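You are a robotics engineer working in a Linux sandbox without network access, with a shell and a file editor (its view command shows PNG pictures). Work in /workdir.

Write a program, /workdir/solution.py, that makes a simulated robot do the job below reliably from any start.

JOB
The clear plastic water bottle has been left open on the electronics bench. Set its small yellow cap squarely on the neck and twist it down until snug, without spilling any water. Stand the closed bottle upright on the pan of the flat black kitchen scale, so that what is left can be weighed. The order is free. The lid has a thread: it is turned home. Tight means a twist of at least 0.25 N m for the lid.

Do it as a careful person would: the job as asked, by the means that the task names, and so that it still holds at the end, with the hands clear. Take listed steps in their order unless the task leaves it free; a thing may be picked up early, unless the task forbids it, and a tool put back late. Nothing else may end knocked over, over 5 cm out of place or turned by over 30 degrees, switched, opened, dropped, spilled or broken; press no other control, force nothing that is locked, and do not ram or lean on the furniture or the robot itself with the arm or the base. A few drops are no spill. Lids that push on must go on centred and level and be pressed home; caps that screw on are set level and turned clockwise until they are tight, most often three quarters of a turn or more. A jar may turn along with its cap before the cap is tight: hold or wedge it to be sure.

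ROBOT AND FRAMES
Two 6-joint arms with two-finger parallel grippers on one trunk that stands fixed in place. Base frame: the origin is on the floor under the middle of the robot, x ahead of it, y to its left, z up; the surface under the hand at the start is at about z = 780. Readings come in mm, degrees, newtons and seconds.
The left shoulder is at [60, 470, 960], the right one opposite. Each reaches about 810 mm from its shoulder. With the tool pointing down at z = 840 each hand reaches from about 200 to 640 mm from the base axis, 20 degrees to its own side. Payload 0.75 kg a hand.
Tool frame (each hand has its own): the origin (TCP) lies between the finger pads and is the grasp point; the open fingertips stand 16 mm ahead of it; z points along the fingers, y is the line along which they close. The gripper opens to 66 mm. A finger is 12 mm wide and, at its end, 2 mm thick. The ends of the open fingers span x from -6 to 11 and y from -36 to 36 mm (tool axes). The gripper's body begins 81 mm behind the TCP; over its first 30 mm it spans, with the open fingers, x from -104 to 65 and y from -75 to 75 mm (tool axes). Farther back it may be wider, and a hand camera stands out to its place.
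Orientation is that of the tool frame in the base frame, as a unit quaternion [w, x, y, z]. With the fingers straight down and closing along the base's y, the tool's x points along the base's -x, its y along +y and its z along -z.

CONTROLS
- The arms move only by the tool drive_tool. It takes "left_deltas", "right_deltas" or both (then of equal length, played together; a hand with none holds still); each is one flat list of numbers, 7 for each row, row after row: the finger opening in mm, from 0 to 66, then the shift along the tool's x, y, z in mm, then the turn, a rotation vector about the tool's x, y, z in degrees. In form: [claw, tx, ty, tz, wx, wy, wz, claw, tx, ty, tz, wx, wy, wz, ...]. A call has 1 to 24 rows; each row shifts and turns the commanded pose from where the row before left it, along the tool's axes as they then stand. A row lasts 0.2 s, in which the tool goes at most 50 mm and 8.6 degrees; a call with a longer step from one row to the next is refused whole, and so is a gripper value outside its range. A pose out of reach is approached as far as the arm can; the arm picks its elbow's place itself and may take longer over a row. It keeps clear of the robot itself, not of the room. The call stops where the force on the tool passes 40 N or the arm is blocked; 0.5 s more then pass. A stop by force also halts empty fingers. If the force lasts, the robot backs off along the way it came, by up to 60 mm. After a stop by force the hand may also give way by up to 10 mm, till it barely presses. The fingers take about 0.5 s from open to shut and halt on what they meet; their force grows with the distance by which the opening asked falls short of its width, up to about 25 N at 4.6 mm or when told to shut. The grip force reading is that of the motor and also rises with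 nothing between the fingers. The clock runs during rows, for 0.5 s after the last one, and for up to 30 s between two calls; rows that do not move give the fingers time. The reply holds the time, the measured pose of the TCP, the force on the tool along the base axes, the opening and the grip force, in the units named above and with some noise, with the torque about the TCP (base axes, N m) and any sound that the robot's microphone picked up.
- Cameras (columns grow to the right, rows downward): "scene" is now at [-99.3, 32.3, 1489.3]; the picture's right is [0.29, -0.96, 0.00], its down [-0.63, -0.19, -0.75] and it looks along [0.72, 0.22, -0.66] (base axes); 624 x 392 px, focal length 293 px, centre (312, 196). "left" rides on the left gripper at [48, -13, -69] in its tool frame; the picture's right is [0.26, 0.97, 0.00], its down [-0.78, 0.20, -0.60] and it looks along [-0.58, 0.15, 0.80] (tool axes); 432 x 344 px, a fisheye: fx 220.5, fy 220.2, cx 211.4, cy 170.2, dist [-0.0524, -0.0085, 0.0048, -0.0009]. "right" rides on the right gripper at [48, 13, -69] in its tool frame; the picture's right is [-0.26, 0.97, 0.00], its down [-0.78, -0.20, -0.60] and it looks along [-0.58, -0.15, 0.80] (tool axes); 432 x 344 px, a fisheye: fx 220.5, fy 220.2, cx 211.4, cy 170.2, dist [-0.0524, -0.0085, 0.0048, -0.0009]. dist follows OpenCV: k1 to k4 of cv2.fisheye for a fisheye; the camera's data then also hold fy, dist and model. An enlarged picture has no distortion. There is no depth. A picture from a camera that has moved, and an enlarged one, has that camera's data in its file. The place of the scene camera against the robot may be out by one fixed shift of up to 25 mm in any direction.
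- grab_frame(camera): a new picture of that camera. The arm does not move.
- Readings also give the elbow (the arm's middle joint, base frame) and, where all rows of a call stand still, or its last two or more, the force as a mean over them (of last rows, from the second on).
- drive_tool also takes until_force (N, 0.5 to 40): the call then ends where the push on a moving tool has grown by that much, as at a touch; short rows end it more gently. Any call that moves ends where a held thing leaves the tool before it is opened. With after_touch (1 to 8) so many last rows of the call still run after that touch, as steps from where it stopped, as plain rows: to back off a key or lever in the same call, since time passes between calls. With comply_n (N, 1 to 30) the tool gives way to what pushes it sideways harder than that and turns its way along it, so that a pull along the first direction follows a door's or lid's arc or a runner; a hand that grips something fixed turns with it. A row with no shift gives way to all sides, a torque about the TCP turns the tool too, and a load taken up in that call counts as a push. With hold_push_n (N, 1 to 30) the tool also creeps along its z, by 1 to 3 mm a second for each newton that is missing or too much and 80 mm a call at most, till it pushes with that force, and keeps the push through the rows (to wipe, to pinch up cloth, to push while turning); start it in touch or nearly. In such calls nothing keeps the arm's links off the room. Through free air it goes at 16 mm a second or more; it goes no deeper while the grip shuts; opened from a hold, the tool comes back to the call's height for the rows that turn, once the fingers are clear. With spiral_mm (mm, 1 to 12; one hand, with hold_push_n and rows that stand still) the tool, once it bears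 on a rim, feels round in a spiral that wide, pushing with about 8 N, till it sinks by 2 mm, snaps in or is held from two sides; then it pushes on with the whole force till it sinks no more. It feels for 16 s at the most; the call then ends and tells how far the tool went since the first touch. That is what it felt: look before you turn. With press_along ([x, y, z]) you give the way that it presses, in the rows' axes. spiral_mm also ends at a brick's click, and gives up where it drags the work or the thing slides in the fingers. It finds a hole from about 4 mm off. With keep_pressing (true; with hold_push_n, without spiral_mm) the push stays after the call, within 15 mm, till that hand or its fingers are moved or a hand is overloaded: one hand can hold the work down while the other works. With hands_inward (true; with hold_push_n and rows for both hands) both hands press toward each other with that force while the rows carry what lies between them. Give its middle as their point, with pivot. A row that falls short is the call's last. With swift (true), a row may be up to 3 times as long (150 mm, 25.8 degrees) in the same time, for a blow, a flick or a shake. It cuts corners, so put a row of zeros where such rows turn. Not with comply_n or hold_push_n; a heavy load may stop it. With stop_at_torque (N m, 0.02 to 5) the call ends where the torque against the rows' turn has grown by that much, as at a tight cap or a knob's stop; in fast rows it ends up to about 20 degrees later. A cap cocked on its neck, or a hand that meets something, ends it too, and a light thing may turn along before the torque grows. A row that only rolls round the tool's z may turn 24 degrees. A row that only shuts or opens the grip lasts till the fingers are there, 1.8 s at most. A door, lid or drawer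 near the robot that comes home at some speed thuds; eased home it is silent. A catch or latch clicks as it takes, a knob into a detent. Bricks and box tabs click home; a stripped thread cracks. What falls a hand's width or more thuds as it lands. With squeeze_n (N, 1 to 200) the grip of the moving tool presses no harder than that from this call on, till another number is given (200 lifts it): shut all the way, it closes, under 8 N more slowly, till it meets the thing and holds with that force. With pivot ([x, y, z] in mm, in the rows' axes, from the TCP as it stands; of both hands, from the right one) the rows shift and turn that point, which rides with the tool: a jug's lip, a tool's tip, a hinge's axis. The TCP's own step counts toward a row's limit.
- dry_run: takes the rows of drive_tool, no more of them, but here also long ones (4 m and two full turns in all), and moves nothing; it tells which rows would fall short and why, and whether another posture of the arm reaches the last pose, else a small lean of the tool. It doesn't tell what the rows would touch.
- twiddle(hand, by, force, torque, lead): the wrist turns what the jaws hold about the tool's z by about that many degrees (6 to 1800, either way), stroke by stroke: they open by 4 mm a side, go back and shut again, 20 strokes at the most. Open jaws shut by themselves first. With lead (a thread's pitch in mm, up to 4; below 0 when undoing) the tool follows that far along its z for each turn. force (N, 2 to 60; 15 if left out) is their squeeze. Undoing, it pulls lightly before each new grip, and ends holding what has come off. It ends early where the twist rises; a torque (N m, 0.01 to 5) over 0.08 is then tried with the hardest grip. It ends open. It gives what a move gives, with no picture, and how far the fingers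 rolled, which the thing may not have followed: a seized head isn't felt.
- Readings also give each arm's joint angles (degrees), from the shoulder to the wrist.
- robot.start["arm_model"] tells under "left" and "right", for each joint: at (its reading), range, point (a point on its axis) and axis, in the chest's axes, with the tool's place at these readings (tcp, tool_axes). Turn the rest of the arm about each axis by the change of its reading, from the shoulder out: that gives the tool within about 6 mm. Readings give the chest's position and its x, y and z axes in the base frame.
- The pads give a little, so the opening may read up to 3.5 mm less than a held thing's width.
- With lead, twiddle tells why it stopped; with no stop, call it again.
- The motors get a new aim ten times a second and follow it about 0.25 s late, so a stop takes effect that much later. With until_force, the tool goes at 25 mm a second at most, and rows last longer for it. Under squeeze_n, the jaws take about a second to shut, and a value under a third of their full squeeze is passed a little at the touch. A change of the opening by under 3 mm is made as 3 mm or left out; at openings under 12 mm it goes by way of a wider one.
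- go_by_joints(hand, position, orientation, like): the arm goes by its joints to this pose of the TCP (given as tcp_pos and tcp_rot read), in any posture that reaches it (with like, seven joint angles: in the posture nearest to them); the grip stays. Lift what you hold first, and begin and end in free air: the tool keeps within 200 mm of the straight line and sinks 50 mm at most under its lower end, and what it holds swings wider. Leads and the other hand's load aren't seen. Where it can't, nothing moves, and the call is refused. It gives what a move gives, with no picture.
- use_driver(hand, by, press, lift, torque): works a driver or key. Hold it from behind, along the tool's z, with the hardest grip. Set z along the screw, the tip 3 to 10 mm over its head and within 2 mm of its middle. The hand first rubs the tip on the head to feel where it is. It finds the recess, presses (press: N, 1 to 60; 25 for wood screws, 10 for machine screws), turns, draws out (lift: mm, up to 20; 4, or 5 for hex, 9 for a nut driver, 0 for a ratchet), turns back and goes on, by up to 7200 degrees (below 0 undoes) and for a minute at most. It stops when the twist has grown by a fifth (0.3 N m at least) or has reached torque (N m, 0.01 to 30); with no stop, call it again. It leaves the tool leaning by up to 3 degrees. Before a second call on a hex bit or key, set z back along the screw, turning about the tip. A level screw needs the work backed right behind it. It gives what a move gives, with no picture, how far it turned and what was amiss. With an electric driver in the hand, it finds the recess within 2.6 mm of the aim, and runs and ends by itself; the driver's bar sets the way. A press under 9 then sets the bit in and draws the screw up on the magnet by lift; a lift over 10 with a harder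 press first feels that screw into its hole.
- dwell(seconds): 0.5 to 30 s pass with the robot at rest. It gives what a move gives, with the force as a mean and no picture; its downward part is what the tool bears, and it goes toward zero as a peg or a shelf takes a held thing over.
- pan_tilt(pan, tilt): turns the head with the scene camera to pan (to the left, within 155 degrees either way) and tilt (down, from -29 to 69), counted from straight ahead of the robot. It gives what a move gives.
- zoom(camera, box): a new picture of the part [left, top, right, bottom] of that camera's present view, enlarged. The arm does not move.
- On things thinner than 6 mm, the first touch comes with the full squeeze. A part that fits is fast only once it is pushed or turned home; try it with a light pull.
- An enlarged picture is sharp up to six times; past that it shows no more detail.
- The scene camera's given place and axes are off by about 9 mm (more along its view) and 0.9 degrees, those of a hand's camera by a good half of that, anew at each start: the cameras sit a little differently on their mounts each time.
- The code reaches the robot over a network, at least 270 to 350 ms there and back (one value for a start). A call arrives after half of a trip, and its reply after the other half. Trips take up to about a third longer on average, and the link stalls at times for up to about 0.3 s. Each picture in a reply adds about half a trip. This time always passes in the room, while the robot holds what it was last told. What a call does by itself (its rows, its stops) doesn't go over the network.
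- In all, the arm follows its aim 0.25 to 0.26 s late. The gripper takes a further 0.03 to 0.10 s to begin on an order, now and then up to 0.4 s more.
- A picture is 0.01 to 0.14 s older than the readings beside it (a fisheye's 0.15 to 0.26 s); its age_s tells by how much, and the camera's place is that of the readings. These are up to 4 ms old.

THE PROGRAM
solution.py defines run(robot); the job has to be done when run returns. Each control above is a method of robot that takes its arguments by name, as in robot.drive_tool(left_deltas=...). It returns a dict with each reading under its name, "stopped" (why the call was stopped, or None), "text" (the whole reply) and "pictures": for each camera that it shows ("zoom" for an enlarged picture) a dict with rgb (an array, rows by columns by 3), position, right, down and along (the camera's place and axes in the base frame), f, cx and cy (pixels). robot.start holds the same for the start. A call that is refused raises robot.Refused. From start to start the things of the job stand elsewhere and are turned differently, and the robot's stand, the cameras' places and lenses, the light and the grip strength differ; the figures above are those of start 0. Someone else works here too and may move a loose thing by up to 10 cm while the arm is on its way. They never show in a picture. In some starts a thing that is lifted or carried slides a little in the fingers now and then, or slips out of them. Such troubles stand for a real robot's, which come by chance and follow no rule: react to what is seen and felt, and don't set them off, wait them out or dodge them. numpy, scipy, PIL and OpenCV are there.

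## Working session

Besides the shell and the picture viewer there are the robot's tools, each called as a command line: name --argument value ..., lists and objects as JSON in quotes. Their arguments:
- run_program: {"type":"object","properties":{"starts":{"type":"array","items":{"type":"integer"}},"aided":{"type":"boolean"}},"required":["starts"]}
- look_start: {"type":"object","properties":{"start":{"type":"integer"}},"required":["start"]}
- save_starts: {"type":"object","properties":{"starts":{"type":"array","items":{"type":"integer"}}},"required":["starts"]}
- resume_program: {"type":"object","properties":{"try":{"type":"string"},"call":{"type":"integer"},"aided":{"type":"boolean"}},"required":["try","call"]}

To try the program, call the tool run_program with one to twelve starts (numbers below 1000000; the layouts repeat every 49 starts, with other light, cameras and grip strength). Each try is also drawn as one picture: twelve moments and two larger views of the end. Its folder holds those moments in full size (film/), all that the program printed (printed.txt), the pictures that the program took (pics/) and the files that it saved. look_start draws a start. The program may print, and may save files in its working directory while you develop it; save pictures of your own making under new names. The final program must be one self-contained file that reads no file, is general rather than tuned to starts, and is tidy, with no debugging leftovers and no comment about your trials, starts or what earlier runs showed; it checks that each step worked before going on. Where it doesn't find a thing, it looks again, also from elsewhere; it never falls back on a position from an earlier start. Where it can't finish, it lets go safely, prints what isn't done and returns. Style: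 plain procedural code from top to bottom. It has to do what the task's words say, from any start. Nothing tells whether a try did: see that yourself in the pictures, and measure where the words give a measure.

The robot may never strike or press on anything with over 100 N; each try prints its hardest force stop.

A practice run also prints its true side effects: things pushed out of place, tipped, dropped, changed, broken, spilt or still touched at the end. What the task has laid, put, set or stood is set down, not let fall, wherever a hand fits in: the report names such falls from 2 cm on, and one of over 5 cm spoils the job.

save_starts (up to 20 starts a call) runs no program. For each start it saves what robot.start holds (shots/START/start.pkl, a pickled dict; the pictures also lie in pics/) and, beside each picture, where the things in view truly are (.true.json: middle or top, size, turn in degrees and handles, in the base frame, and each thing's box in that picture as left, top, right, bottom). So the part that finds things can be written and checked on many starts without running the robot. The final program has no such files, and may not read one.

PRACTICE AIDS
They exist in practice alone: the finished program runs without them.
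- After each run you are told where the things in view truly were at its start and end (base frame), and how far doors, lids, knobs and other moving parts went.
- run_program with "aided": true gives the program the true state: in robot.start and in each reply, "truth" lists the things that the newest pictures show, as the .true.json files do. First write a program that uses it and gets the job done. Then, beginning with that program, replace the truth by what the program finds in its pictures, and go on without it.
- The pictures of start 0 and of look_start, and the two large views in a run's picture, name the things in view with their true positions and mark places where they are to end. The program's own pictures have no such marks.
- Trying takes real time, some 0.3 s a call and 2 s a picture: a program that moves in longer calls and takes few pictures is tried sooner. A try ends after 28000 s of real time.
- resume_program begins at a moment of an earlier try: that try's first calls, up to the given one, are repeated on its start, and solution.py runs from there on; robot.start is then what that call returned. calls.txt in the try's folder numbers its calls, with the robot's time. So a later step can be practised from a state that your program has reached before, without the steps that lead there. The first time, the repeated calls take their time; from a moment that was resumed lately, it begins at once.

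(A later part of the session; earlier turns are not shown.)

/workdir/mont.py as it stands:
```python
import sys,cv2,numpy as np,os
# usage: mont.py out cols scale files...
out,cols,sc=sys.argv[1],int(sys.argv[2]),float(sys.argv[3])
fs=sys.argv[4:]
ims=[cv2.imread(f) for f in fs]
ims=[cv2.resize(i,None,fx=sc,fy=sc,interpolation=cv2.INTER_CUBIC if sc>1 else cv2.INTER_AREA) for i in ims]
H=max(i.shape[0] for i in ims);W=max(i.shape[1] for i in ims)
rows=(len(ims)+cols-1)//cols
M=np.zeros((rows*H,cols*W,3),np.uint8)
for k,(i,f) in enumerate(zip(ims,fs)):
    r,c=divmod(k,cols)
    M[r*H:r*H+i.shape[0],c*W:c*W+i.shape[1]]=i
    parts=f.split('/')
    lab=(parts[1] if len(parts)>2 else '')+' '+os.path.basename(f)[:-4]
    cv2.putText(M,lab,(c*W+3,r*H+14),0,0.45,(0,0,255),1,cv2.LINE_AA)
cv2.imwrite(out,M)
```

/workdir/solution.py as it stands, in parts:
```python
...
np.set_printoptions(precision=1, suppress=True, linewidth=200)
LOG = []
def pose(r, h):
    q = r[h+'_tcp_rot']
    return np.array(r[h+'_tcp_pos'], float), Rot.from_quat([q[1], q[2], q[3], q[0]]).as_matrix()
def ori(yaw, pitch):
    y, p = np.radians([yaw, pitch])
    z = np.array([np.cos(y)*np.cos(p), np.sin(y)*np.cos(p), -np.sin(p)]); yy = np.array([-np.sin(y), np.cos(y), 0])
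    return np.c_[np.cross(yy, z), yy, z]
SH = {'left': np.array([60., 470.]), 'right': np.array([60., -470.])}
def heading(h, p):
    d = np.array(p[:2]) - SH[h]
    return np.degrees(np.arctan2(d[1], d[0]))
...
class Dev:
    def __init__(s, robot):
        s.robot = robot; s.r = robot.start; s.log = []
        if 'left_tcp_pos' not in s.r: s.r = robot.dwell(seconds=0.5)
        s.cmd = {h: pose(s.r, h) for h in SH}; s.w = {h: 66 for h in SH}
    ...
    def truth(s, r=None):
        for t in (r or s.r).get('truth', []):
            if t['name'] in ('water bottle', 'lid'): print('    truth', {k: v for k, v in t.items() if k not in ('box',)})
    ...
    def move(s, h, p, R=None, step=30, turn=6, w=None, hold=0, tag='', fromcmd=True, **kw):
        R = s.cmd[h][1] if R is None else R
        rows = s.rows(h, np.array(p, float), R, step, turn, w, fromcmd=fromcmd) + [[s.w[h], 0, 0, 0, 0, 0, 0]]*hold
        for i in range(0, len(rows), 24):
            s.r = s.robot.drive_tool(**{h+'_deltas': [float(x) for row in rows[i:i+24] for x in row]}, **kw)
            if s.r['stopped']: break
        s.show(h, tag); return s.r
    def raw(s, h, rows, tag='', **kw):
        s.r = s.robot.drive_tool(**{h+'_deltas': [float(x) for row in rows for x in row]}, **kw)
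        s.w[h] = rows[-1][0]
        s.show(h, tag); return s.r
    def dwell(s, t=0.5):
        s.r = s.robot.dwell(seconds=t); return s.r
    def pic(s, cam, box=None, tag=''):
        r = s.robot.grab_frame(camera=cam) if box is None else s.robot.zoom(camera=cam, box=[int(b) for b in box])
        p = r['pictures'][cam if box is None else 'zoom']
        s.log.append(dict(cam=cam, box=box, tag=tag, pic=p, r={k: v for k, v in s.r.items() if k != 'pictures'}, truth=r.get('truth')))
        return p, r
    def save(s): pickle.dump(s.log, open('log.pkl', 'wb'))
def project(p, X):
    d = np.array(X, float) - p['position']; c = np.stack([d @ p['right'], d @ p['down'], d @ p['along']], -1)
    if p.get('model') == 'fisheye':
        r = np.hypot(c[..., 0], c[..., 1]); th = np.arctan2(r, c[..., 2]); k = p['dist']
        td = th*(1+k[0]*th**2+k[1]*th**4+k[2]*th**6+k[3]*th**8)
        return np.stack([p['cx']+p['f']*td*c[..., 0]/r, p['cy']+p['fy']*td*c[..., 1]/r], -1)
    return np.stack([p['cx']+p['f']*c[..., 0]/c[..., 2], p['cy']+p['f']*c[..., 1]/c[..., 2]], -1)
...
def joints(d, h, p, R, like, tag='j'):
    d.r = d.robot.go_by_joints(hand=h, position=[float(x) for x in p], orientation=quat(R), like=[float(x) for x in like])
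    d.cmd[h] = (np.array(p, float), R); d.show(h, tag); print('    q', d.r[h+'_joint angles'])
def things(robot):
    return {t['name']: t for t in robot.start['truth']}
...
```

run_program --starts '[0,3,7,17]' --aided true

```text
start 0: the program ran to its end; ended at 35 s after 27 calls; force stops 0; side effects: none; picture: runs/005_start0/film.png
truly, at the start (base frame, mm): water bottle middle [462.0, 43.0, 886.0], turned 107.0 degrees; kitchen scale pan top [675.0, -140.0, 798.0], turned -90.0 degrees; lid middle [450.0, -100.0, 786.0], turned -90.0 degrees
truly, at the end (base frame, mm): water bottle middle [462.0, 43.0, 886.0], turned 107.0 degrees; lid middle [450.0, -100.0, 786.0], turned -90.0 degrees; kitchen scale tare button middle [571.0, -195.0, 799.0], slid to -0.0 (shut 0.0, open 2.0); kitchen scale middle [657.0, -140.0, 789.0], turned -90.0 degrees; pitch stick middle [649.0, 98.0, 842.0], turned to -0.0 degrees (shut 0.0, open 24.0); radio transmitter middle [649.0, 140.0, 800.0], turned -90.0 degrees; throttle stick middle [641.0, 182.0, 840.0], turned to -0.0 degrees (shut 0.0, open 48.0); radio power key middle [649.0, 140.0, 820.0], slid to -0.0 (shut 0.0, open 2.0); arming switch middle [676.0, 201.0, 832.0], turned to -0.0 degrees (shut 0.0, open 40.0); anti-static brush middle [792.0, -272.0, 788.0], turned 0.0 degrees; dish sponge middle [877.0, -162.0, 796.0]
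truly, parts that move: throttle stick turns from 0 (shut) to 48 (open) degrees: -0 at the start, -0 to -0 on the way, -0 at the end; pitch stick turns from 0 (shut) to 24 (open) degrees: -0 at the start, -0 to -0 on the way, -0 at the end; radio power key slides from 0 (shut) to 2 (open) mm: -0 at the start, -0 to -0 on the way, -0 at the end; arming switch turns from 0 (shut) to 40 (open) degrees: -0 at the start, -0 to -0 on the way, -0 at the end; kitchen scale tare button slides from 0 (shut) to 2 (open) mm: -0 at the start, -0 to -0 on the way, -0 at the end
 t=2.1 right p=[ 302.1 -326.8 1097.6] err=[ 2.1  3.2 -2.4] rerr=[-0.1  0.8  0. ] F=[11.5, 6.9, 7.7] T=[-0.11, 0.29, 0.0] w=66.0 g=0.0 stop=None
j t=6.2 left p=[ 366.9  142.4 1025.1] err=[  0.9  -2.5 -14.9] rerr=[1.6 1.6 0.1] F=[8.5, -9.3, -5.7] T=[0.38, 0.28, -0.07] w=66.0 g=0.1 stop=None
    q [47.0, -1.0, 0.0, 140.4, 0.4, -47.2, -0.2]
pre2 t=9.9 left p=[365.7 144.4 978.3] err=[-0.3 -0.5 -1.7] rerr=[0.4 0.3 0.2] F=[0.7, -1.2, 8.2] T=[0.4, 0.35, 0.04] w=66.0 g=0.1 stop=None
pre2 t=12.9 left p=[404.4 103.  973.2] err=[-2.8  1.8 -6.8] rerr=[0.7 0.5 0.2] F=[-8.9, 6.9, 3.5] T=[-0.34, -0.29, 0.11] w=66.0 g=0.0 stop=None
pre2 t=15.9 left p=[405.3 103.4 923.8] err=[-1.9  2.2 -6.2] rerr=[1.  0.8 0.1] F=[-7.0, 5.1, 8.3] T=[0.34, 0.33, 0.1] w=66.0 g=0.1 stop=None
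pre2 t=18.7 left p=[425.2  81.5 937.3] err=[ -2.5   2.1 -12.7] rerr=[1.1 1.  0.2] F=[-5.3, 4.9, -1.2] T=[-0.31, -0.36, -0.03] w=66.0 g=0.0 stop=None
back t=21.9 left p=[367.  144.7 933.2] err=[  1.   -0.2 -16.8] rerr=[1.7 1.5 0.2] F=[7.2, -6.8, -11.2] T=[0.37, 0.34, -0.08] w=66.0 g=0.1 stop=None
 t=27.8 right p=[ 359.6  -80.8 1063.1] err=[-0.4 -0.8  3.1] rerr=[ 0.3 -0.  -0.3] F=[-16.3, -20.9, -12.8] T=[0.32, -0.2, -0.03] w=66.0 g=0.1 stop=None
 t=30.8 right p=[449.6 -98.7 949.5] err=[-0.4  1.3  6.5] rerr=[ 0.6 -0.3  0.1] F=[2.4, 2.4, 6.0] T=[-0.25, 0.25, 0.0] w=66.0 g=0.1 stop=None
 t=33.6 right p=[450.3 -98.1 845. ] err=[0.3 1.9 7. ] rerr=[ 0.5 -0.3 -0.1] F=[3.7, 3.9, 5.8] T=[-0.26, 0.25, 0.01] w=66.0 g=0.1 stop=None

start 3: the program ran to its end; ended at 36 s after 27 calls; force stops 0; side effects: none; picture: runs/005_start3/film.png
truly, at the start (base frame, mm): water bottle middle [414.0, 30.0, 886.0], turned 16.0 degrees; kitchen scale pan top [675.0, -190.0, 798.0], turned -90.0 degrees; lid middle [450.0, -150.0, 786.0], turned -90.0 degrees
truly, at the end (base frame, mm): water bottle middle [414.0, 30.0, 886.0], turned 16.0 degrees; lid middle [450.0, -150.0, 786.0], turned -90.0 degrees; kitchen scale middle [657.0, -190.0, 789.0], turned -90.0 degrees; pitch stick middle [649.0, 48.0, 842.0], turned to -0.0 degrees (shut 0.0, open 24.0); radio transmitter middle [649.0, 90.0, 800.0], turned -90.0 degrees; radio power key middle [649.0, 90.0, 820.0], slid to -0.0 (shut 0.0, open 2.0); throttle stick middle [641.0, 132.0, 840.0], turned to -0.0 degrees (shut 0.0, open 48.0); arming switch middle [676.0, 151.0, 832.0], turned to -0.0 degrees (shut 0.0, open 40.0); anti-static brush middle [792.0, -322.0, 788.0], turned 0.0 degrees; propeller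 tray middle [577.0, 450.0, 789.0], turned -90.0 degrees; dish sponge middle [877.0, -212.0, 796.0]
truly, parts that move: throttle stick turns from 0 (shut) to 48 (open) degrees: -0 at the start, -0 to -0 on the way, -0 at the end; pitch stick turns from 0 (shut) to 24 (open) degrees: -0 at the start, -0 to -0 on the way, -0 at the end; radio power key slides from 0 (shut) to 2 (open) mm: -0 at the start, -0 to -0 on the way, -0 at the end; arming switch turns from 0 (shut) to 40 (open) degrees: -0 at the start, -0 to -0 on the way, -0 at the end; kitchen scale tare button slides from 0 (shut) to 2 (open) mm: -0 at the start, -0 to -0 on the way, -0 at the end
 t=2.2 right p=[ 303.1 -327.6 1096.6] err=[ 3.1  2.4 -3.4] rerr=[ 0.2  0.8 -0.1] F=[11.4, 6.6, 6.6] T=[0.01, -0.16, -0.02] w=66.0 g=0.1 stop=None
j t=6.5 left p=[ 326.3  136.3 1026.6] err=[  0.1  -2.8 -13.4] rerr=[ 1.8  1.4 -0.1] F=[8.0, -10.6, -5.3] T=[0.32, 0.22, -0.06] w=66.0 g=0.1 stop=None
    q [51.5, -4.8, 0.0, 144.7, 0.3, -47.7, -0.3]
pre2 t=10.4 left p=[326.1 137.8 978.8] err=[-0.1 -1.3 -1.2] rerr=[0.4 0.3 0.2] F=[2.2, -2.0, 8.7] T=[0.32, 0.27, -0.1] w=66.0 g=0.1 stop=None
pre2 t=13.4 left p=[361.3  93.7 974.7] err=[-2.6  1.4 -5.3] rerr=[0.7 0.6 0.2] F=[-7.3, 8.2, 3.6] T=[-0.3, -0.24, -0.02] w=66.0 g=0.1 stop=None
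pre2 t=16.5 left p=[361.6  93.3 924.2] err=[-2.3  1.  -5.8] rerr=[1.  0.8 0.2] F=[-5.2, 6.5, 7.7] T=[0.33, 0.37, 0.1] w=66.0 g=0.1 stop=None
pre2 t=19.4 left p=[380.2  72.  934.3] err=[ -2.5   3.  -15.7] rerr=[1.7 1.1 0.2] F=[-4.9, 4.6, -4.3] T=[-0.29, -0.21, 0.11] w=66.0 g=0.1 stop=None
back t=22.6 left p=[325.4 139.1 935. ] err=[ -0.8   0.  -15. ] rerr=[1.8 1.3 0.2] F=[5.4, -8.1, -11.5] T=[0.37, 0.3, 0.02] w=66.0 g=0.1 stop=None
 t=28.7 right p=[ 360.3  -81.2 1064.5] err=[ 0.3 -1.2  4.5] rerr=[ 0.5 -0.3 -0.5] F=[-15.6, -21.9, -12.9] T=[0.39, -0.22, -0.02] w=66.0 g=0.0 stop=None
 t=32.0 right p=[ 451.9 -150.4  951.6] err=[ 1.9 -0.4  8.6] rerr=[ 0.5 -0.3 -0.1] F=[2.9, 2.4, 7.4] T=[-0.19, 0.39, 0.06] w=66.0 g=0.0 stop=None
 t=35.0 right p=[ 453.2 -148.2  845.2] err=[3.2 1.8 7.2] rerr=[ 0.5 -0.3 -0.2] F=[3.9, 2.1, 5.1] T=[-0.25, 0.42, -0.01] w=66.0 g=0.1 stop=None

start 7: the program ran to its end; ended at 35 s after 27 calls; force stops 0; side effects: none; picture: runs/005_start7/film.png
truly, at the start (base frame, mm): water bottle middle [458.0, 141.0, 886.0], turned -48.0 degrees; kitchen scale pan top [675.0, -90.0, 798.0], turned -90.0 degrees; lid middle [450.0, -50.0, 786.0], turned -90.0 degrees
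truly, at the end (base frame, mm): water bottle middle [458.0, 141.0, 886.0], turned -48.0 degrees; kitchen scale pan top [675.0, -90.0, 798.0], turned -90.0 degrees; lid middle [450.0, -50.0, 786.0], turned -90.0 degrees; kitchen scale tare button middle [571.0, -145.0, 799.0], slid to -0.0 (shut 0.0, open 2.0); kitchen scale middle [657.0, -90.0, 789.0], turned -90.0 degrees; pitch stick middle [649.0, 148.0, 842.0], turned to -0.0 degrees (shut 0.0, open 24.0); throttle stick middle [641.0, 232.0, 840.0], turned to -0.0 degrees (shut 0.0, open 48.0); radio transmitter middle [649.0, 190.0, 800.0], turned -90.0 degrees; radio power key middle [649.0, 190.0, 820.0], slid to -0.0 (shut 0.0, open 2.0); arming switch middle [676.0, 251.0, 832.0], turned to -0.0 degrees (shut 0.0, open 40.0); anti-static brush middle [792.0, -222.0, 788.0], turned 0.0 degrees; propeller tray middle [577.0, 550.0, 789.0], turned -90.0 degrees; dish sponge middle [877.0, -112.0, 796.0]
truly, parts that move: throttle stick turns from 0 (shut) to 48 (open) degrees: -0 at the start, -0 to -0 on the way, -0 at the end; pitch stick turns from 0 (shut) to 24 (open) degrees: -0 at the start, -0 to -0 on the way, -0 at the end; radio power key slides from 0 (shut) to 2 (open) mm: -0 at the start, -0 to -0 on the way, -0 at the end; arming switch turns from 0 (shut) to 40 (open) degrees: -0 at the start, -0 to -0 on the way, -0 at the end; kitchen scale tare button slides from 0 (shut) to 2 (open) mm: -0 at the start, -0 to -0 on the way, -0 at the end
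 t=2.5 right p=[ 300.9 -326.6 1096.8] err=[ 0.9  3.4 -3.2] rerr=[ 0.1  0.6 -0.3] F=[11.9, 8.2, 8.9] T=[-0.26, 0.25, -0.03] w=65.9 g=0.1 stop=None
j t=6.6 left p=[ 351.6  227.9 1030.7] err=[ 1.5 -2.3 -9.3] rerr=[ 1.   1.5 -0.4] F=[9.5, -10.6, -4.1] T=[0.29, 0.37, 0.04] w=65.9 g=0.1 stop=None
    q [39.5, -13.9, 0.0, 153.7, -0.5, -48.0, 0.5]
pre2 t=10.4 left p=[349.9 229.6 981. ] err=[-0.2 -0.6  1. ] rerr=[0.2 0.2 0.1] F=[4.6, -0.7, 10.0] T=[0.32, 0.4, -0.05] w=65.9 g=0.0 stop=None
pre2 t=13.3 left p=[392.3 193.4 976. ] err=[-4.   1.4 -4. ] rerr=[0.4 0.5 0.3] F=[-8.4, 9.7, 3.8] T=[-0.22, -0.39, -0.11] w=65.9 g=0.0 stop=None
pre2 t=16.2 left p=[391.6 193.6 925. ] err=[-4.7  1.6 -5. ] rerr=[0.8 0.8 0.1] F=[-8.1, 4.7, 10.7] T=[0.3, 0.4, 0.1] w=65.9 g=0.1 stop=None
pre2 t=19.2 left p=[414.7 175.3 930.8] err=[ -4.8   2.4 -19.2] rerr=[1.7 1.9 0.1] F=[-5.2, 2.4, -11.9] T=[-0.29, -0.38, 0.03] w=65.9 g=0.1 stop=None
back t=22.3 left p=[349.  231.2 939.3] err=[ -1.1   1.  -10.7] rerr=[1.2 1.  0.1] F=[6.6, -8.4, -11.2] T=[0.36, 0.37, 0.08] w=65.9 g=0.1 stop=None
 t=28.2 right p=[ 358.5  -81.9 1063.2] err=[-1.5 -1.9  3.2] rerr=[ 0.2 -0.1 -0.5] F=[-15.3, -21.2, -12.3] T=[0.32, -0.12, 0.0] w=65.9 g=0.1 stop=None
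 t=31.4 right p=[446.3 -50.9 939.2] err=[-3.7 -0.9 -3.8] rerr=[-0.5  0.9  0.3] F=[-12.2, -12.8, -4.9] T=[-0.25, 0.27, 0.05] w=65.9 g=0.1 stop=None
 t=34.2 right p=[445.9 -51.7 824.4] err=[ -4.1  -1.7 -13.6] rerr=[-1.1  1.4  0.1] F=[20.6, 21.8, -2.8] T=[-0.3, 0.29, -0.04] w=65.9 g=0.1 stop=None

start 17: the program ran to its end; ended at 36 s after 27 calls; force stops 0; side effects: none; picture: runs/005_start17/film.png
truly, at the start (base frame, mm): water bottle middle [488.0, 139.0, 886.0], turned -74.0 degrees; kitchen scale pan top [675.0, -140.0, 798.0], turned -90.0 degrees; lid middle [450.0, -100.0, 786.0], turned -90.0 degrees
truly, at the end (base frame, mm): water bottle middle [488.0, 139.0, 886.0], turned -74.0 degrees; kitchen scale pan top [675.0, -140.0, 798.0], turned -90.0 degrees; lid middle [450.0, -100.0, 786.0], turned -90.0 degrees; kitchen scale tare button middle [571.0, -195.0, 799.0], slid to -0.0 (shut 0.0, open 2.0); kitchen scale middle [657.0, -140.0, 789.0], turned -90.0 degrees; pitch stick middle [649.0, 98.0, 842.0], turned to -0.0 degrees (shut 0.0, open 24.0); throttle stick middle [641.0, 182.0, 840.0], turned to -0.0 degrees (shut 0.0, open 48.0); radio transmitter middle [649.0, 140.0, 800.0], turned -90.0 degrees; radio power key middle [649.0, 140.0, 820.0], slid to -0.0 (shut 0.0, open 2.0); arming switch middle [676.0, 201.0, 832.0], turned to -0.0 degrees (shut 0.0, open 40.0); propeller tray middle [577.0, 500.0, 789.0], turned -90.0 degrees; anti-static brush middle [792.0, -272.0, 788.0], turned 0.0 degrees; dish sponge middle [877.0, -162.0, 796.0]
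truly, parts that move: throttle stick turns from 0 (shut) to 48 (open) degrees: -0 at the start, -0 to -0 on the way, -0 at the end; radio power key slides from 0 (shut) to 2 (open) mm: -0 at the start, -0 to -0 on the way, -0 at the end; pitch stick turns from 0 (shut) to 24 (open) degrees: -0 at the start, -0 to -0 on the way, -0 at the end; arming switch turns from 0 (shut) to 40 (open) degrees: -0 at the start, -0 to -0 on the way, -0 at the end; kitchen scale tare button slides from 0 (shut) to 2 (open) mm: -0 at the start, -0 to -0 on the way, -0 at the end
 t=2.3 right p=[ 302.5 -327.9 1097.6] err=[ 2.5  2.1 -2.4] rerr=[0.2 0.5 0.1] F=[10.0, 7.1, 5.7] T=[-0.01, -0.2, -0.02] w=66.0 g=0.1 stop=None
j t=6.3 left p=[ 378.3  222.2 1028.8] err=[  1.   -2.4 -11.2] rerr=[ 1.2  1.7 -0.2] F=[9.3, -7.8, -4.9] T=[0.31, 0.32, -0.09] w=66.0 g=0.1 stop=None
    q [37.9, -9.2, 0.0, 149.2, 0.0, -48.0, 0.1]
pre2 t=10.2 left p=[378.9 223.5 978.6] err=[ 1.6 -1.1 -1.4] rerr=[0.2 0.4 0.2] F=[0.8, -3.1, 7.6] T=[0.25, 0.37, 0.09] w=66.0 g=0.1 stop=None
pre2 t=13.4 left p=[421.7 189.4 975.4] err=[-3.   1.5 -4.6] rerr=[0.4 0.8 0.1] F=[-9.2, 6.9, 3.2] T=[-0.31, -0.29, 0.1] w=66.0 g=0.1 stop=None
pre2 t=16.3 left p=[422.8 190.2 924.3] err=[-1.9  2.3 -5.7] rerr=[0.9 1.  0.1] F=[-7.6, 3.1, 8.5] T=[0.26, 0.35, 0.1] w=66.0 g=0.2 stop=None
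pre2 t=19.2 left p=[445.1 173.3 929.7] err=[ -3.3   3.7 -20.3] rerr=[1.8 2.1 0.1] F=[-2.0, 2.5, -11.0] T=[-0.2, -0.31, -0.09] w=66.0 g=0.1 stop=None
back t=22.3 left p=[376.6 223.8 938.5] err=[ -0.7  -0.8 -11.5] rerr=[1.2 1.7 0. ] F=[8.1, -4.9, -9.7] T=[0.25, 0.33, 0.01] w=66.0 g=0.0 stop=None
 t=28.1 right p=[ 359.1  -81.  1060.9] err=[-0.9 -1.   0.9] rerr=[ 0.3  0.2 -0.5] F=[-14.1, -19.7, -11.5] T=[0.34, -0.12, -0.02] w=66.0 g=0.1 stop=None
 t=31.2 right p=[ 445.7 -100.3  946.3] err=[-4.3 -0.3  3.3] rerr=[0.  0.5 0.3] F=[-16.7, -15.9, -3.5] T=[-0.14, 0.25, -0.01] w=66.0 g=0.0 stop=None
 t=34.2 right p=[451.1 -97.2 842.7] err=[1.1 2.8 4.7] rerr=[ 0.7 -0.1  0. ] F=[3.4, 2.9, 5.3] T=[-0.26, 0.27, -0.01] w=66.0 g=0.0 stop=None
```

```bash
cd /workdir; cat > an1.py <<'EOF'
from lib0 import *
import sys,json
def circle(c,r,n=60):
    a=np.linspace(0,2*np.pi,n);return np.c_[c[0]+r*np.cos(a),c[1]+r*np.sin(a),np.full(n,c[2])]
ims=[];k=0
for run in sys.argv[2:]:
  L=pickle.load(open(run+'/log.pkl','rb'))
  T={}
  for e in L:
    for t in e['truth'] or []: T[t['name']]=t
  B=T['water bottle']['centre'];C=T['lid']['centre']
  for i in eval(sys.argv[1]):
    e=L[i]
    p=e['pic'];im=p['rgb'].copy()
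    for c,r in (([*C[:2],793],16),([*C[:2],780],16),([*B[:2],993],13),([*B[:2],976],16),([*B[:2],780],32),([*B[:2],920],32)):
        uv=project(p,circle(c,r))
        cv2.polylines(im,[((uv)*16).astype(np.int32)],False,(255,0,0),1,cv2.LINE_AA,4)
    for h in ('left','right'):
        P,R=pose(e['r'],h);w=e['r'][h+'_width']
        for s in (-1,1):
            for x in (-6,6):
              for z in (16,):
                uv=project(p,P+R@[x,s*w/2,z])
                cv2.circle(im,tuple((uv).astype(int)),2,(0,255,0),-1)
    cv2.imwrite(f'view/o{k:02d}.png',im[:,:,::-1]);k+=1
EOF
rm view/o*.png; python3 an1.py [1,2,6,8,11] runs/005_start{0,3,7,17}; python3 mont.py view/m.png 5 0.9 view/o*.png
```

```text
(no output)
```

View /workdir/view/m.png

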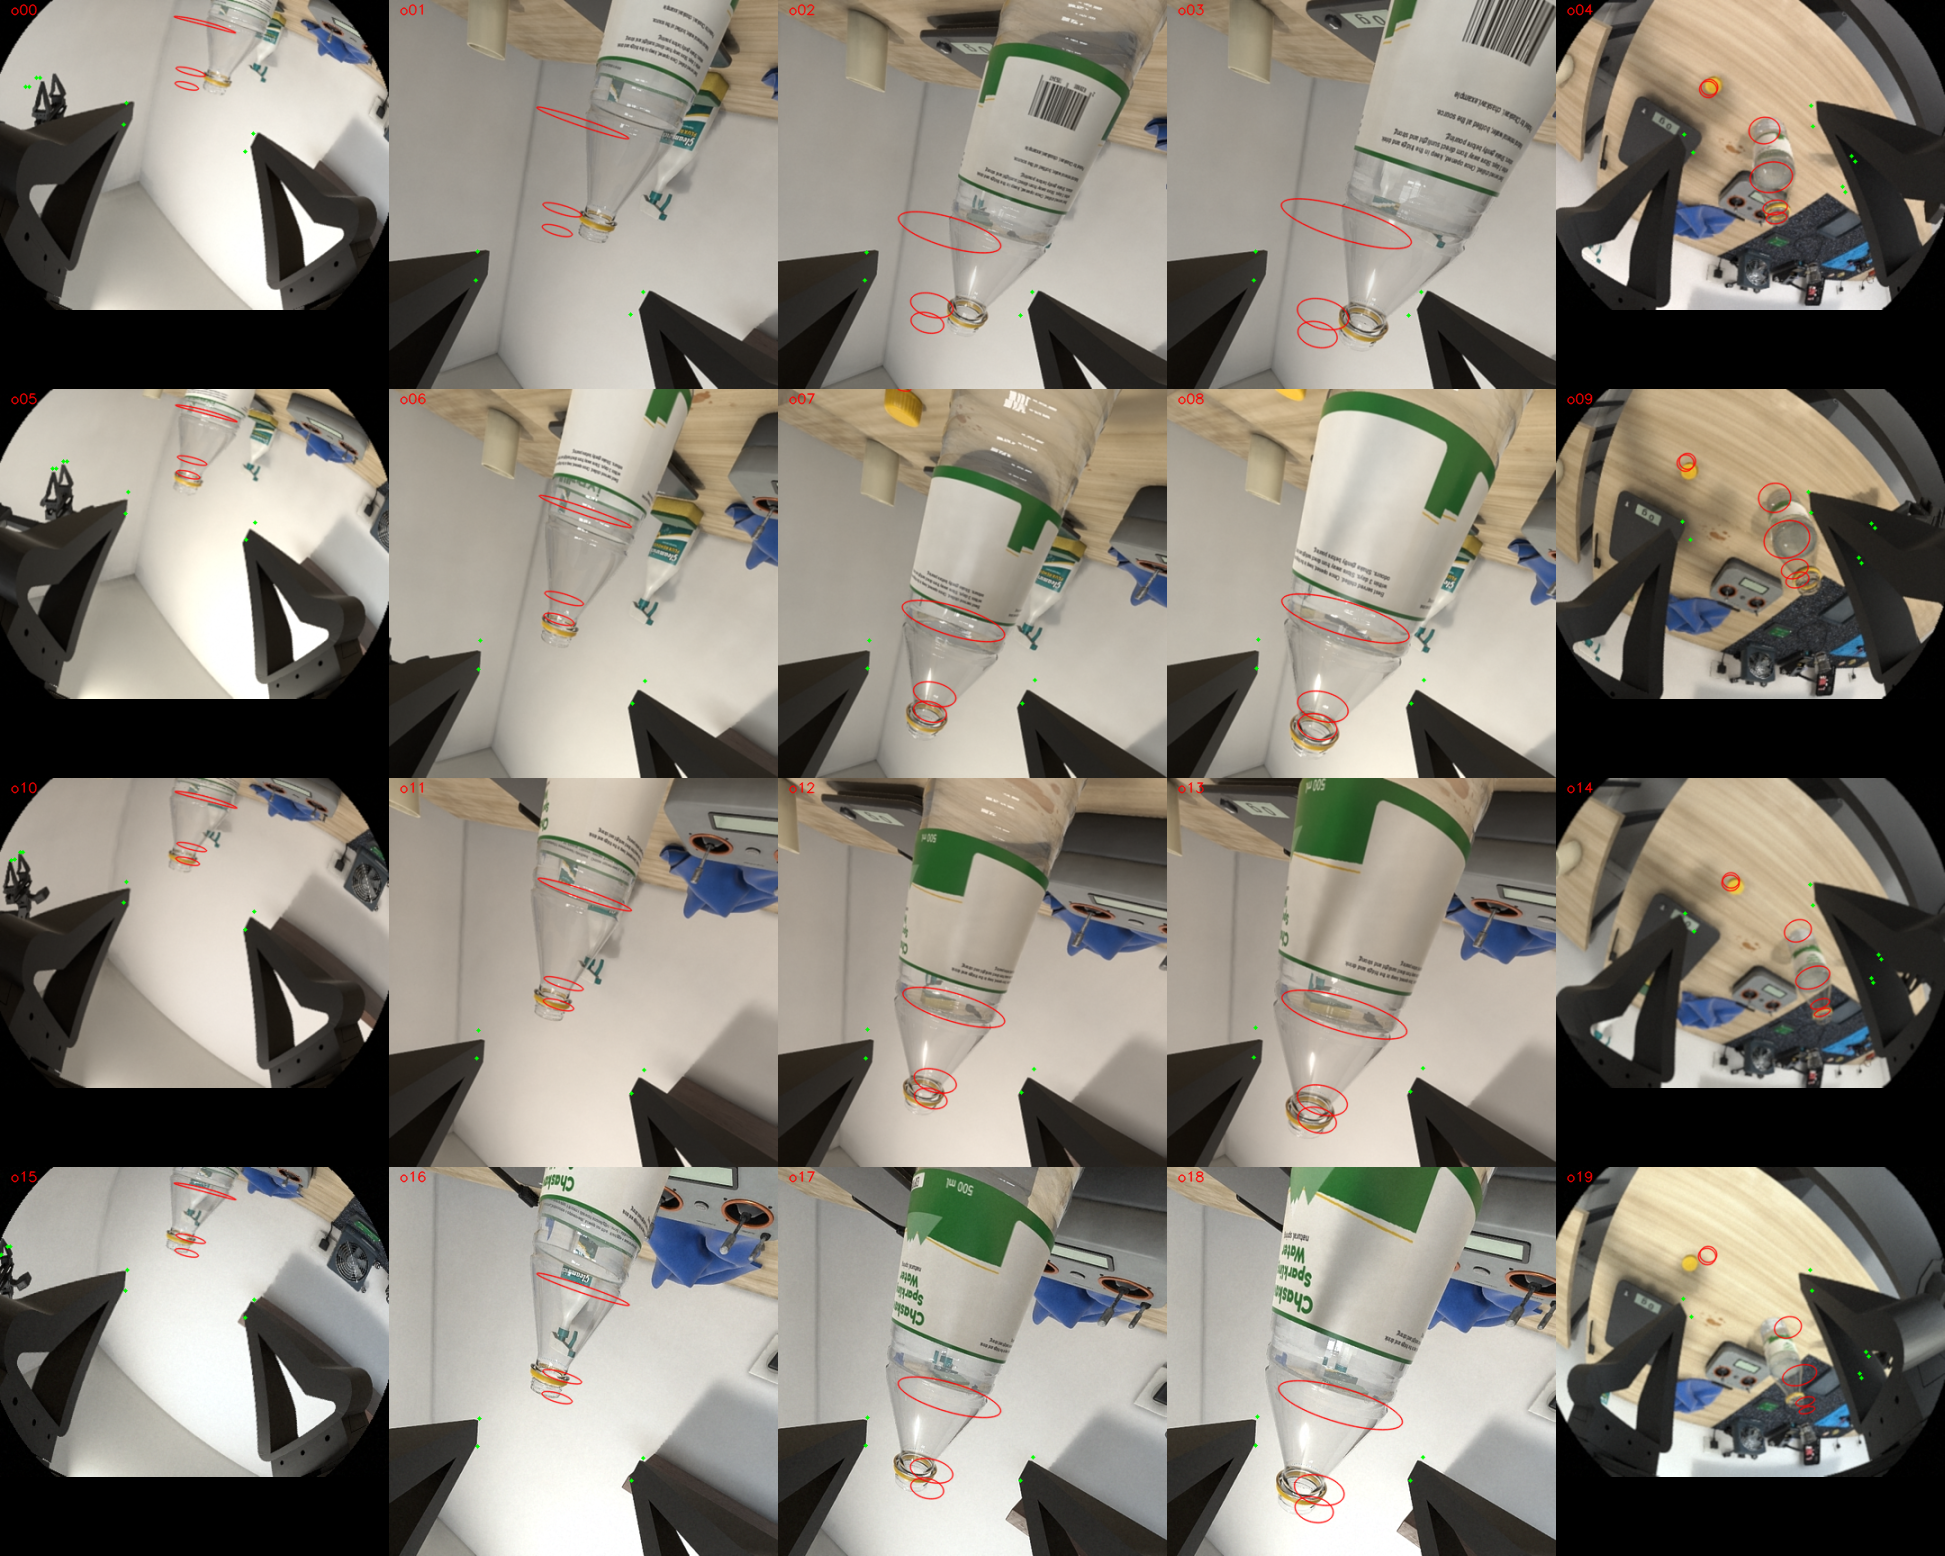

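```bash
cd /workdir; cat > an2.py <<'EOF'
from lib0 import *
rows=[]
for s in (0,3,7,17):
    L=pickle.load(open(f'runs/005_start{s}/log.pkl','rb'))
    row=[];row2=[]
    for i in (2,4,8):
        im=L[i]['pic']['rgb'];f=im.astype(float)
        y=(np.minimum(f[...,0],f[...,1])-f[...,2])/(f.max(2)+10)
        m=y>0.3;m[:150]=0
        v,u=np.nonzero(m);u=int(np.median(u));v=int(np.median(v))
        P=cv2.copyMakeBorder(im,50,50,50,50,0);Y=cv2.copyMakeBorder(y,50,50,50,50,0)
        row.append(cv2.resize(P[v+10:v+90,u+10:u+90],None,fx=4,fy=4,interpolation=cv2.INTER_CUBIC))
        row.append(cv2.resize(np.repeat(np.clip(Y[v+10:v+90,u+10:u+90,None]*400,0,255).astype(np.uint8),3,2),None,fx=4,fy=4,interpolation=cv2.INTER_CUBIC))
    rows.append(np.hstack(row))
cv2.imwrite('view/m.png',np.vstack(rows)[:,:,::-1])
EOF
python3 an2.py
```

```text
(no output)
```

View /workdir/view/m.png

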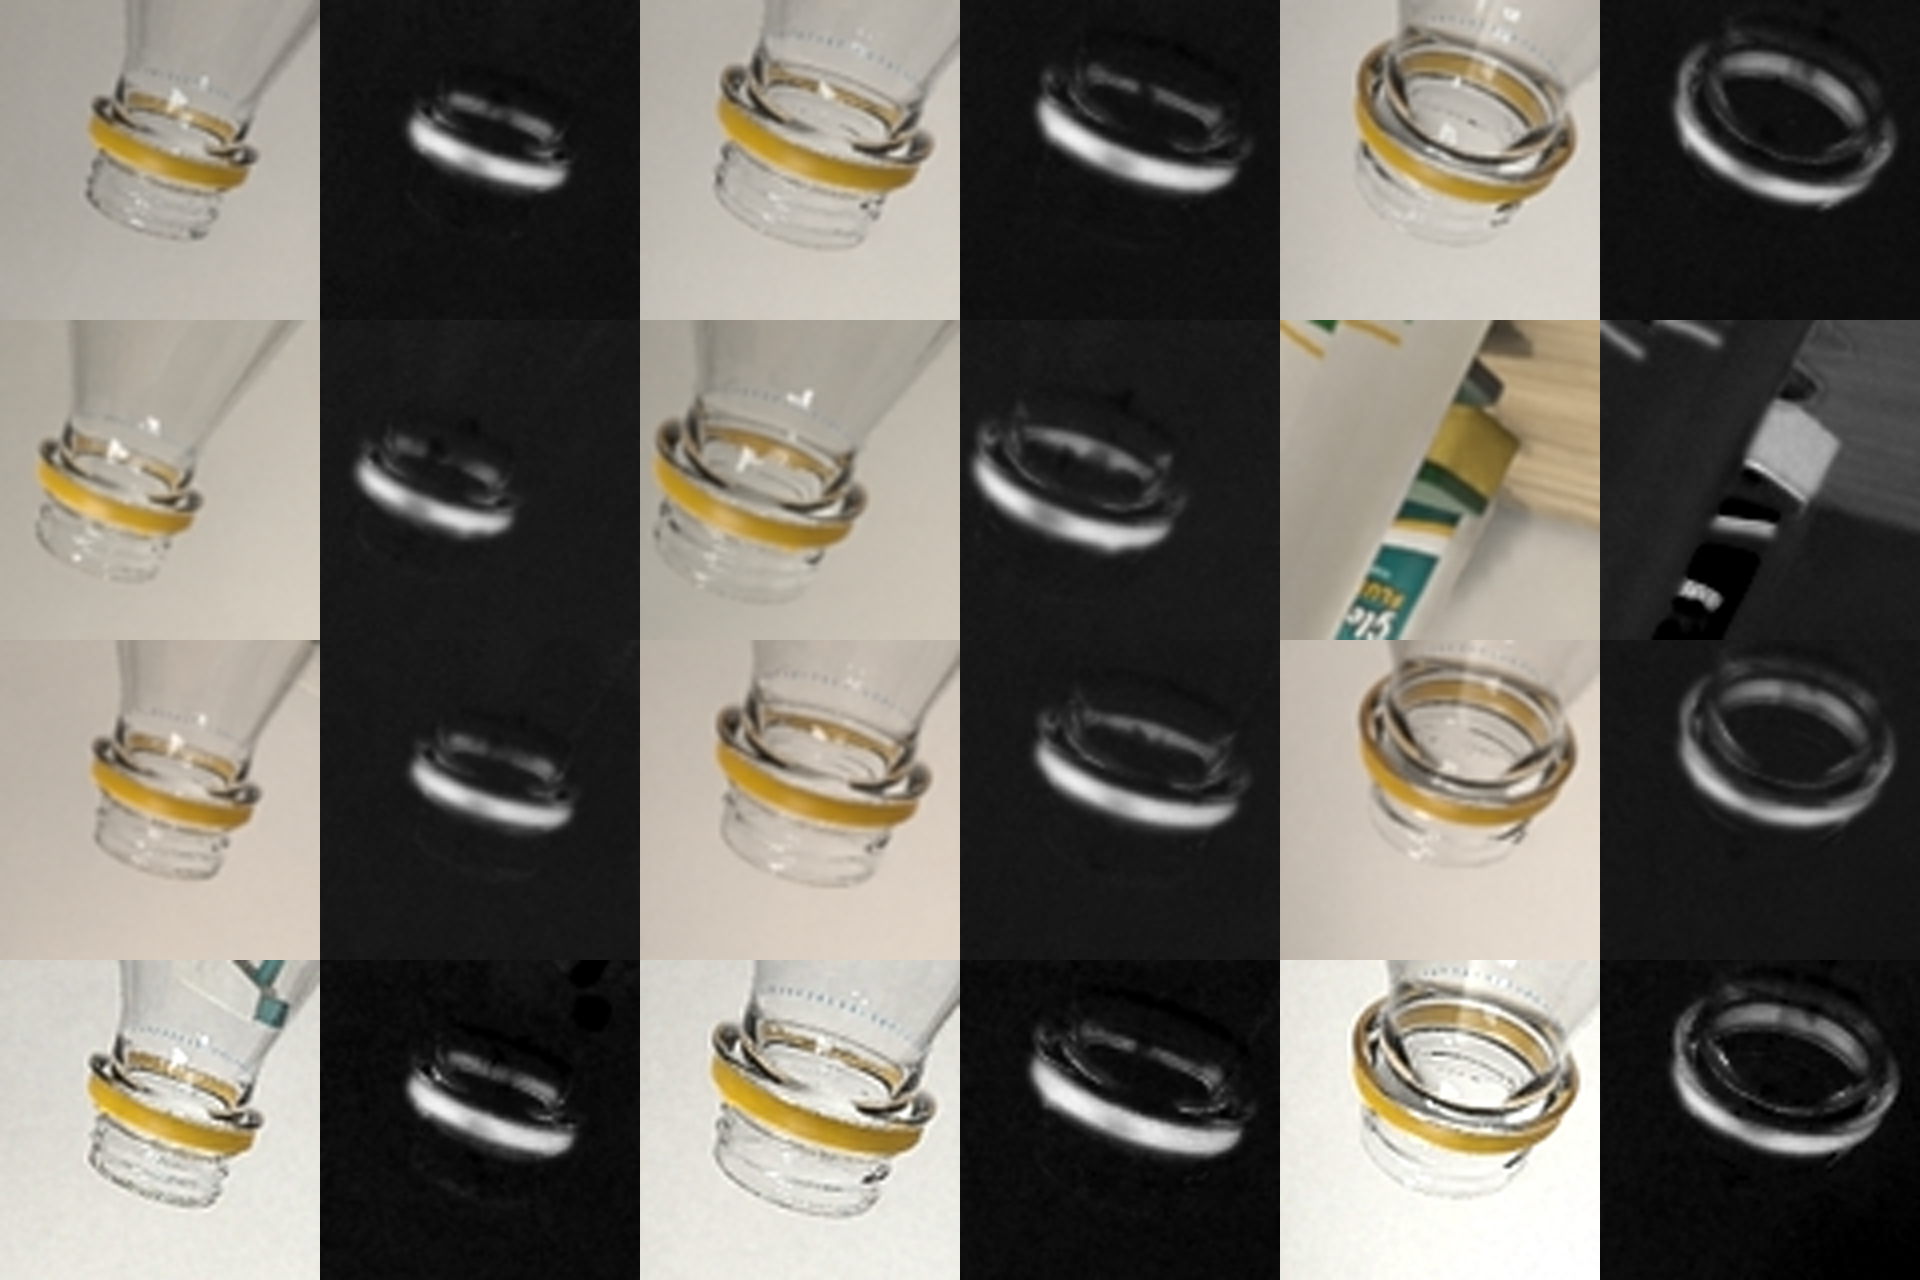

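```bash
cd /workdir; cat > vis0.py <<'EOF'
from scipy.optimize import least_squares
def rays(p, uv):
    uv = np.asarray(uv, float)
    x = (uv[..., 0]-p['cx'])/p['f']; y = (uv[..., 1]-p['cy'])/p.get('fy', p['f'])
    if p.get('model') == 'fisheye':
        td = np.maximum(np.hypot(x, y), 1e-9); k = p['dist']; th = td
        for _ in range(8): th = td/(1+k[0]*th**2+k[1]*th**4+k[2]*th**6+k[3]*th**8)
        c = np.stack([x/td*np.sin(th), y/td*np.sin(th), np.cos(th)], -1)
    else:
        c = np.stack([x, y, np.ones_like(x)], -1)
    d = c @ np.array([p['right'], p['down'], p['along']])
    return d/np.linalg.norm(d, axis=-1, keepdims=True)
def yellow(rgb):
    f = cv2.GaussianBlur(rgb.astype(np.float32), (0, 0), 0.7)
    return (np.minimum(f[..., 0], f[..., 1])-f[..., 2])/(f.max(2)+10)
def blobs(p, thr=0.33, amin=8):
    y = yellow(p['rgb']); f = p['rgb'].astype(float)
    m = (y > thr) & (f[..., 1] < 0.9*f[..., 0])
    n, lab, st, cen = cv2.connectedComponentsWithStats(m.astype(np.uint8))
    return [(lab == i, cen[i], st[i, 4]) for i in range(1, n) if st[i, 4] >= amin]
def band(p, m, r=15.8):
    v, u = np.nonzero(m); d = rays(p, np.c_[u, v])
    a0 = np.arctan2(d[:, 1].mean(), d[:, 0].mean())
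    az = (np.arctan2(d[:, 1], d[:, 0])-a0+np.pi) % (2*np.pi)-np.pi
    half = (az.max()-az.min())/2; mid = (az.max()+az.min())/2
    D = r/np.sin(half); da = az-mid
    s = D*np.cos(da)-np.sqrt(np.maximum(r*r-(D*np.sin(da))**2, 0))
    z = np.median(s*d[:, 2]/np.hypot(d[:, 0], d[:, 1]))
    return p['position']+[D*np.cos(a0+mid), D*np.sin(a0+mid), z]
def fisheye_of(d, h):
    P, R = pose(d.r, h); p0 = d.cam0[h]
    p = dict(p0); p['position'] = P+R@p0['position']
    for k in ('right', 'down', 'along'): p[k] = R@p0[k]
    return p
def init_cams(d):
    d.cam0 = {}
    for h in SH:
        p, r = (d.robot.start['pictures'][h], None) if h in d.robot.start['pictures'] and 'arm_model' in d.robot.start else d.pic(h)
        P, R = pose(d.r, h); p = {k: v for k, v in p.items() if k != 'rgb'}
        p['position'] = R.T@(p['position']-P)
        for k in ('right', 'down', 'along'): p[k] = R.T@p[k]
        d.cam0[h] = p
def closeup(d, h, X, rad, tag=''):
    c = fisheye_of(d, h); u, v = project(c, X); s = max(36, 220*rad/np.linalg.norm(X-c['position']))
    return d.pic(h, [max(0, u-s), max(0, v-s), min(432, u+s), min(344, v+s)], tag)[0]
def ring_left(d, X, rad):
    p = closeup(d, 'left', X, rad, 'ring'); best = None
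    for m, c, a in blobs(p, amin=40):
        Y = band(p, m)
        if best is None or np.linalg.norm(Y-X) < np.linalg.norm(best-X): best = Y
    return best
def goto(d, h, p, R=None, tol=1.0, tries=4, **kw):
    R = d.aim[h] if R is None else R; d.aim[h] = R
    for k in range(tries):
        d.cmd[h] = pose(d.r, h)
        d.move(h, p, R, hold=1, fromcmd=False, **kw)
        if np.linalg.norm(pose(d.r, h)[0]-p) < tol or d.r['stopped']: break
def intool(d, h, X):
    P, R = pose(d.r, h); return R.T@(X-P)
EOF
python3 - <<'EOF'
import re
s=open('/workdir/lib0.py').read()
s=s.replace("LOG = []","import builtins\nOUT = None\ndef print(*a):\n    global OUT\n    if OUT is None: OUT = open('dev.txt', 'w')\n    builtins.print(*a, file=OUT, flush=True)")
s=s.replace("s.robot = robot; s.r = robot.start; s.log = []","s.robot = robot; s.r = robot.start; s.log = []; s.aim = {}")
open('/workdir/lib0.py','w').write(s)
EOF
cat > e3.py <<'EOF'
def run(robot):
  d = Dev(robot); T = things(robot); init_cams(d)
  try:
    B = np.r_[T['water bottle']['centre'][:2], 977.]; L = np.r_[T['lid']['centre'][:2], 793.]
    a = heading('left', B); Rl = ori(a, 0); f = Rl[:, 2]
    d.move('right', [300, -330, 1100], ori(30, 90))
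    joints(d, 'left', B - 140*f + [0, 0, 60], Rl, [-a, 10, 0, 130, 0, -50, 0])
    d.dwell(0.5)
    d.pic('left', [120, 80, 320, 200], 'tips'); d.pic('left', [112, 78, 184, 150], 'tipA'); d.pic('left', [250, 118, 322, 190], 'tipB')
    goto(d, 'left', B - 120*f + [0, 0, 10], Rl, tries=1)
    X = ring_left(d, B, 60); print('ring', X, X-B)
    goto(d, 'left', X - 90*f + [0, 0, 30], tries=2); d.dwell(.5)
    X = ring_left(d, X, 25); print('ring', X, X-B)
    d.pic('left', [120, 0, 330, 150], 'profile')
    for back in (70, 30, 0):
        goto(d, 'left', X - back*f + [0, 0, -20], tol=2); d.dwell(.5)
        X = ring_left(d, X, 25); print('ring', X, X-B, intool(d, 'left', X))
        d.pic('left')
    d.r = robot.pan_tilt(pan=0, tilt=45)
    p, _ = d.pic('scene'); u, v = project(p, B - [0, 0, 20])
    d.pic('scene', [u-52, v-33, u+52, v+33])
    d.raw('left', [[0, 0, 0, 0, 0, 0, 0]]*8, 'grip', squeeze_n=12); d.truth()
    X = ring_left(d, X, 25); print('ring', X, X-B, intool(d, 'left', X))
    d.pic('scene', [u-52, v-33, u+52, v+33])
    d.raw('left', [[0, 0, 0, 0, 0, 0, 0]]*5, 'grip', squeeze_n=200); d.truth()
    X = ring_left(d, X, 25); print('ring', X, X-B, intool(d, 'left', X))
    for k in range(5):
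        d.raw('left', [[0, -4, 0, 0, 0, 0, 0]]*3, 'lift'); d.truth(d.pic('left')[1])
    X = ring_left(d, X+[0, 0, 20], 35); print('ring', X, X-B, intool(d, 'left', X))
    d.pic('scene', [u-104, v-50, u+104, v+80])
  finally:
    d.save()
EOF
cat lib0.py vis0.py e3.py > solution.py
```

```text
(no output)
```

run_program --starts '[0]' --aided true

```text
start 0: the program ran to its end; ended at 50 s after 46 calls; force stops 0; side effects: bottle is still touched; picture: runs/006_start0/film.png
truly, at the start (base frame, mm): water bottle middle [462.0, 43.0, 886.0], turned 107.0 degrees; kitchen scale pan top [675.0, -140.0, 798.0], turned -90.0 degrees; lid middle [450.0, -100.0, 786.0], turned -90.0 degrees
truly, at the end (base frame, mm): water bottle middle [465.0, 47.0, 912.0], turned 108.0 degrees; kitchen scale pan top [675.0, -140.0, 798.0], turned -90.0 degrees; pitch stick middle [649.0, 98.0, 842.0], turned to -0.0 degrees (shut 0.0, open 24.0); lid middle [450.0, -100.0, 786.0], turned -90.0 degrees; radio transmitter middle [649.0, 140.0, 800.0], turned -90.0 degrees; kitchen scale tare button middle [571.0, -195.0, 799.0], slid to -0.0 (shut 0.0, open 2.0); kitchen scale middle [657.0, -140.0, 789.0], turned -90.0 degrees; cotton swab middle [791.0, -135.0, 782.0], turned -4.0 degrees; cotton swab middle [805.0, -144.0, 782.0], turned 0.0 degrees; microfibre cloth middle [875.0, 76.0, 799.0], its own corners [[918.0, 183.0, 783.0], [971.0, 38.0, 783.0], [808.0, 5.0, 783.0], [733.0, 160.0, 783.0]], 37% lying open; cotton swab middle [819.0, -153.0, 782.0], turned 4.0 degrees
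truly, parts that move: pitch stick turns from 0 (shut) to 24 (open) degrees: -0 at the start, -0 to -0 on the way, -0 at the end; throttle stick turns from 0 (shut) to 48 (open) degrees: -0 at the start, -0 to -0 on the way, -0 at the end; radio power key slides from 0 (shut) to 2 (open) mm: -0 at the start, -0 to -0 on the way, -0 at the end; kitchen scale tare button slides from 0 (shut) to 2 (open) mm: -0 at the start, -0 to -0 on the way, -0 at the end
```

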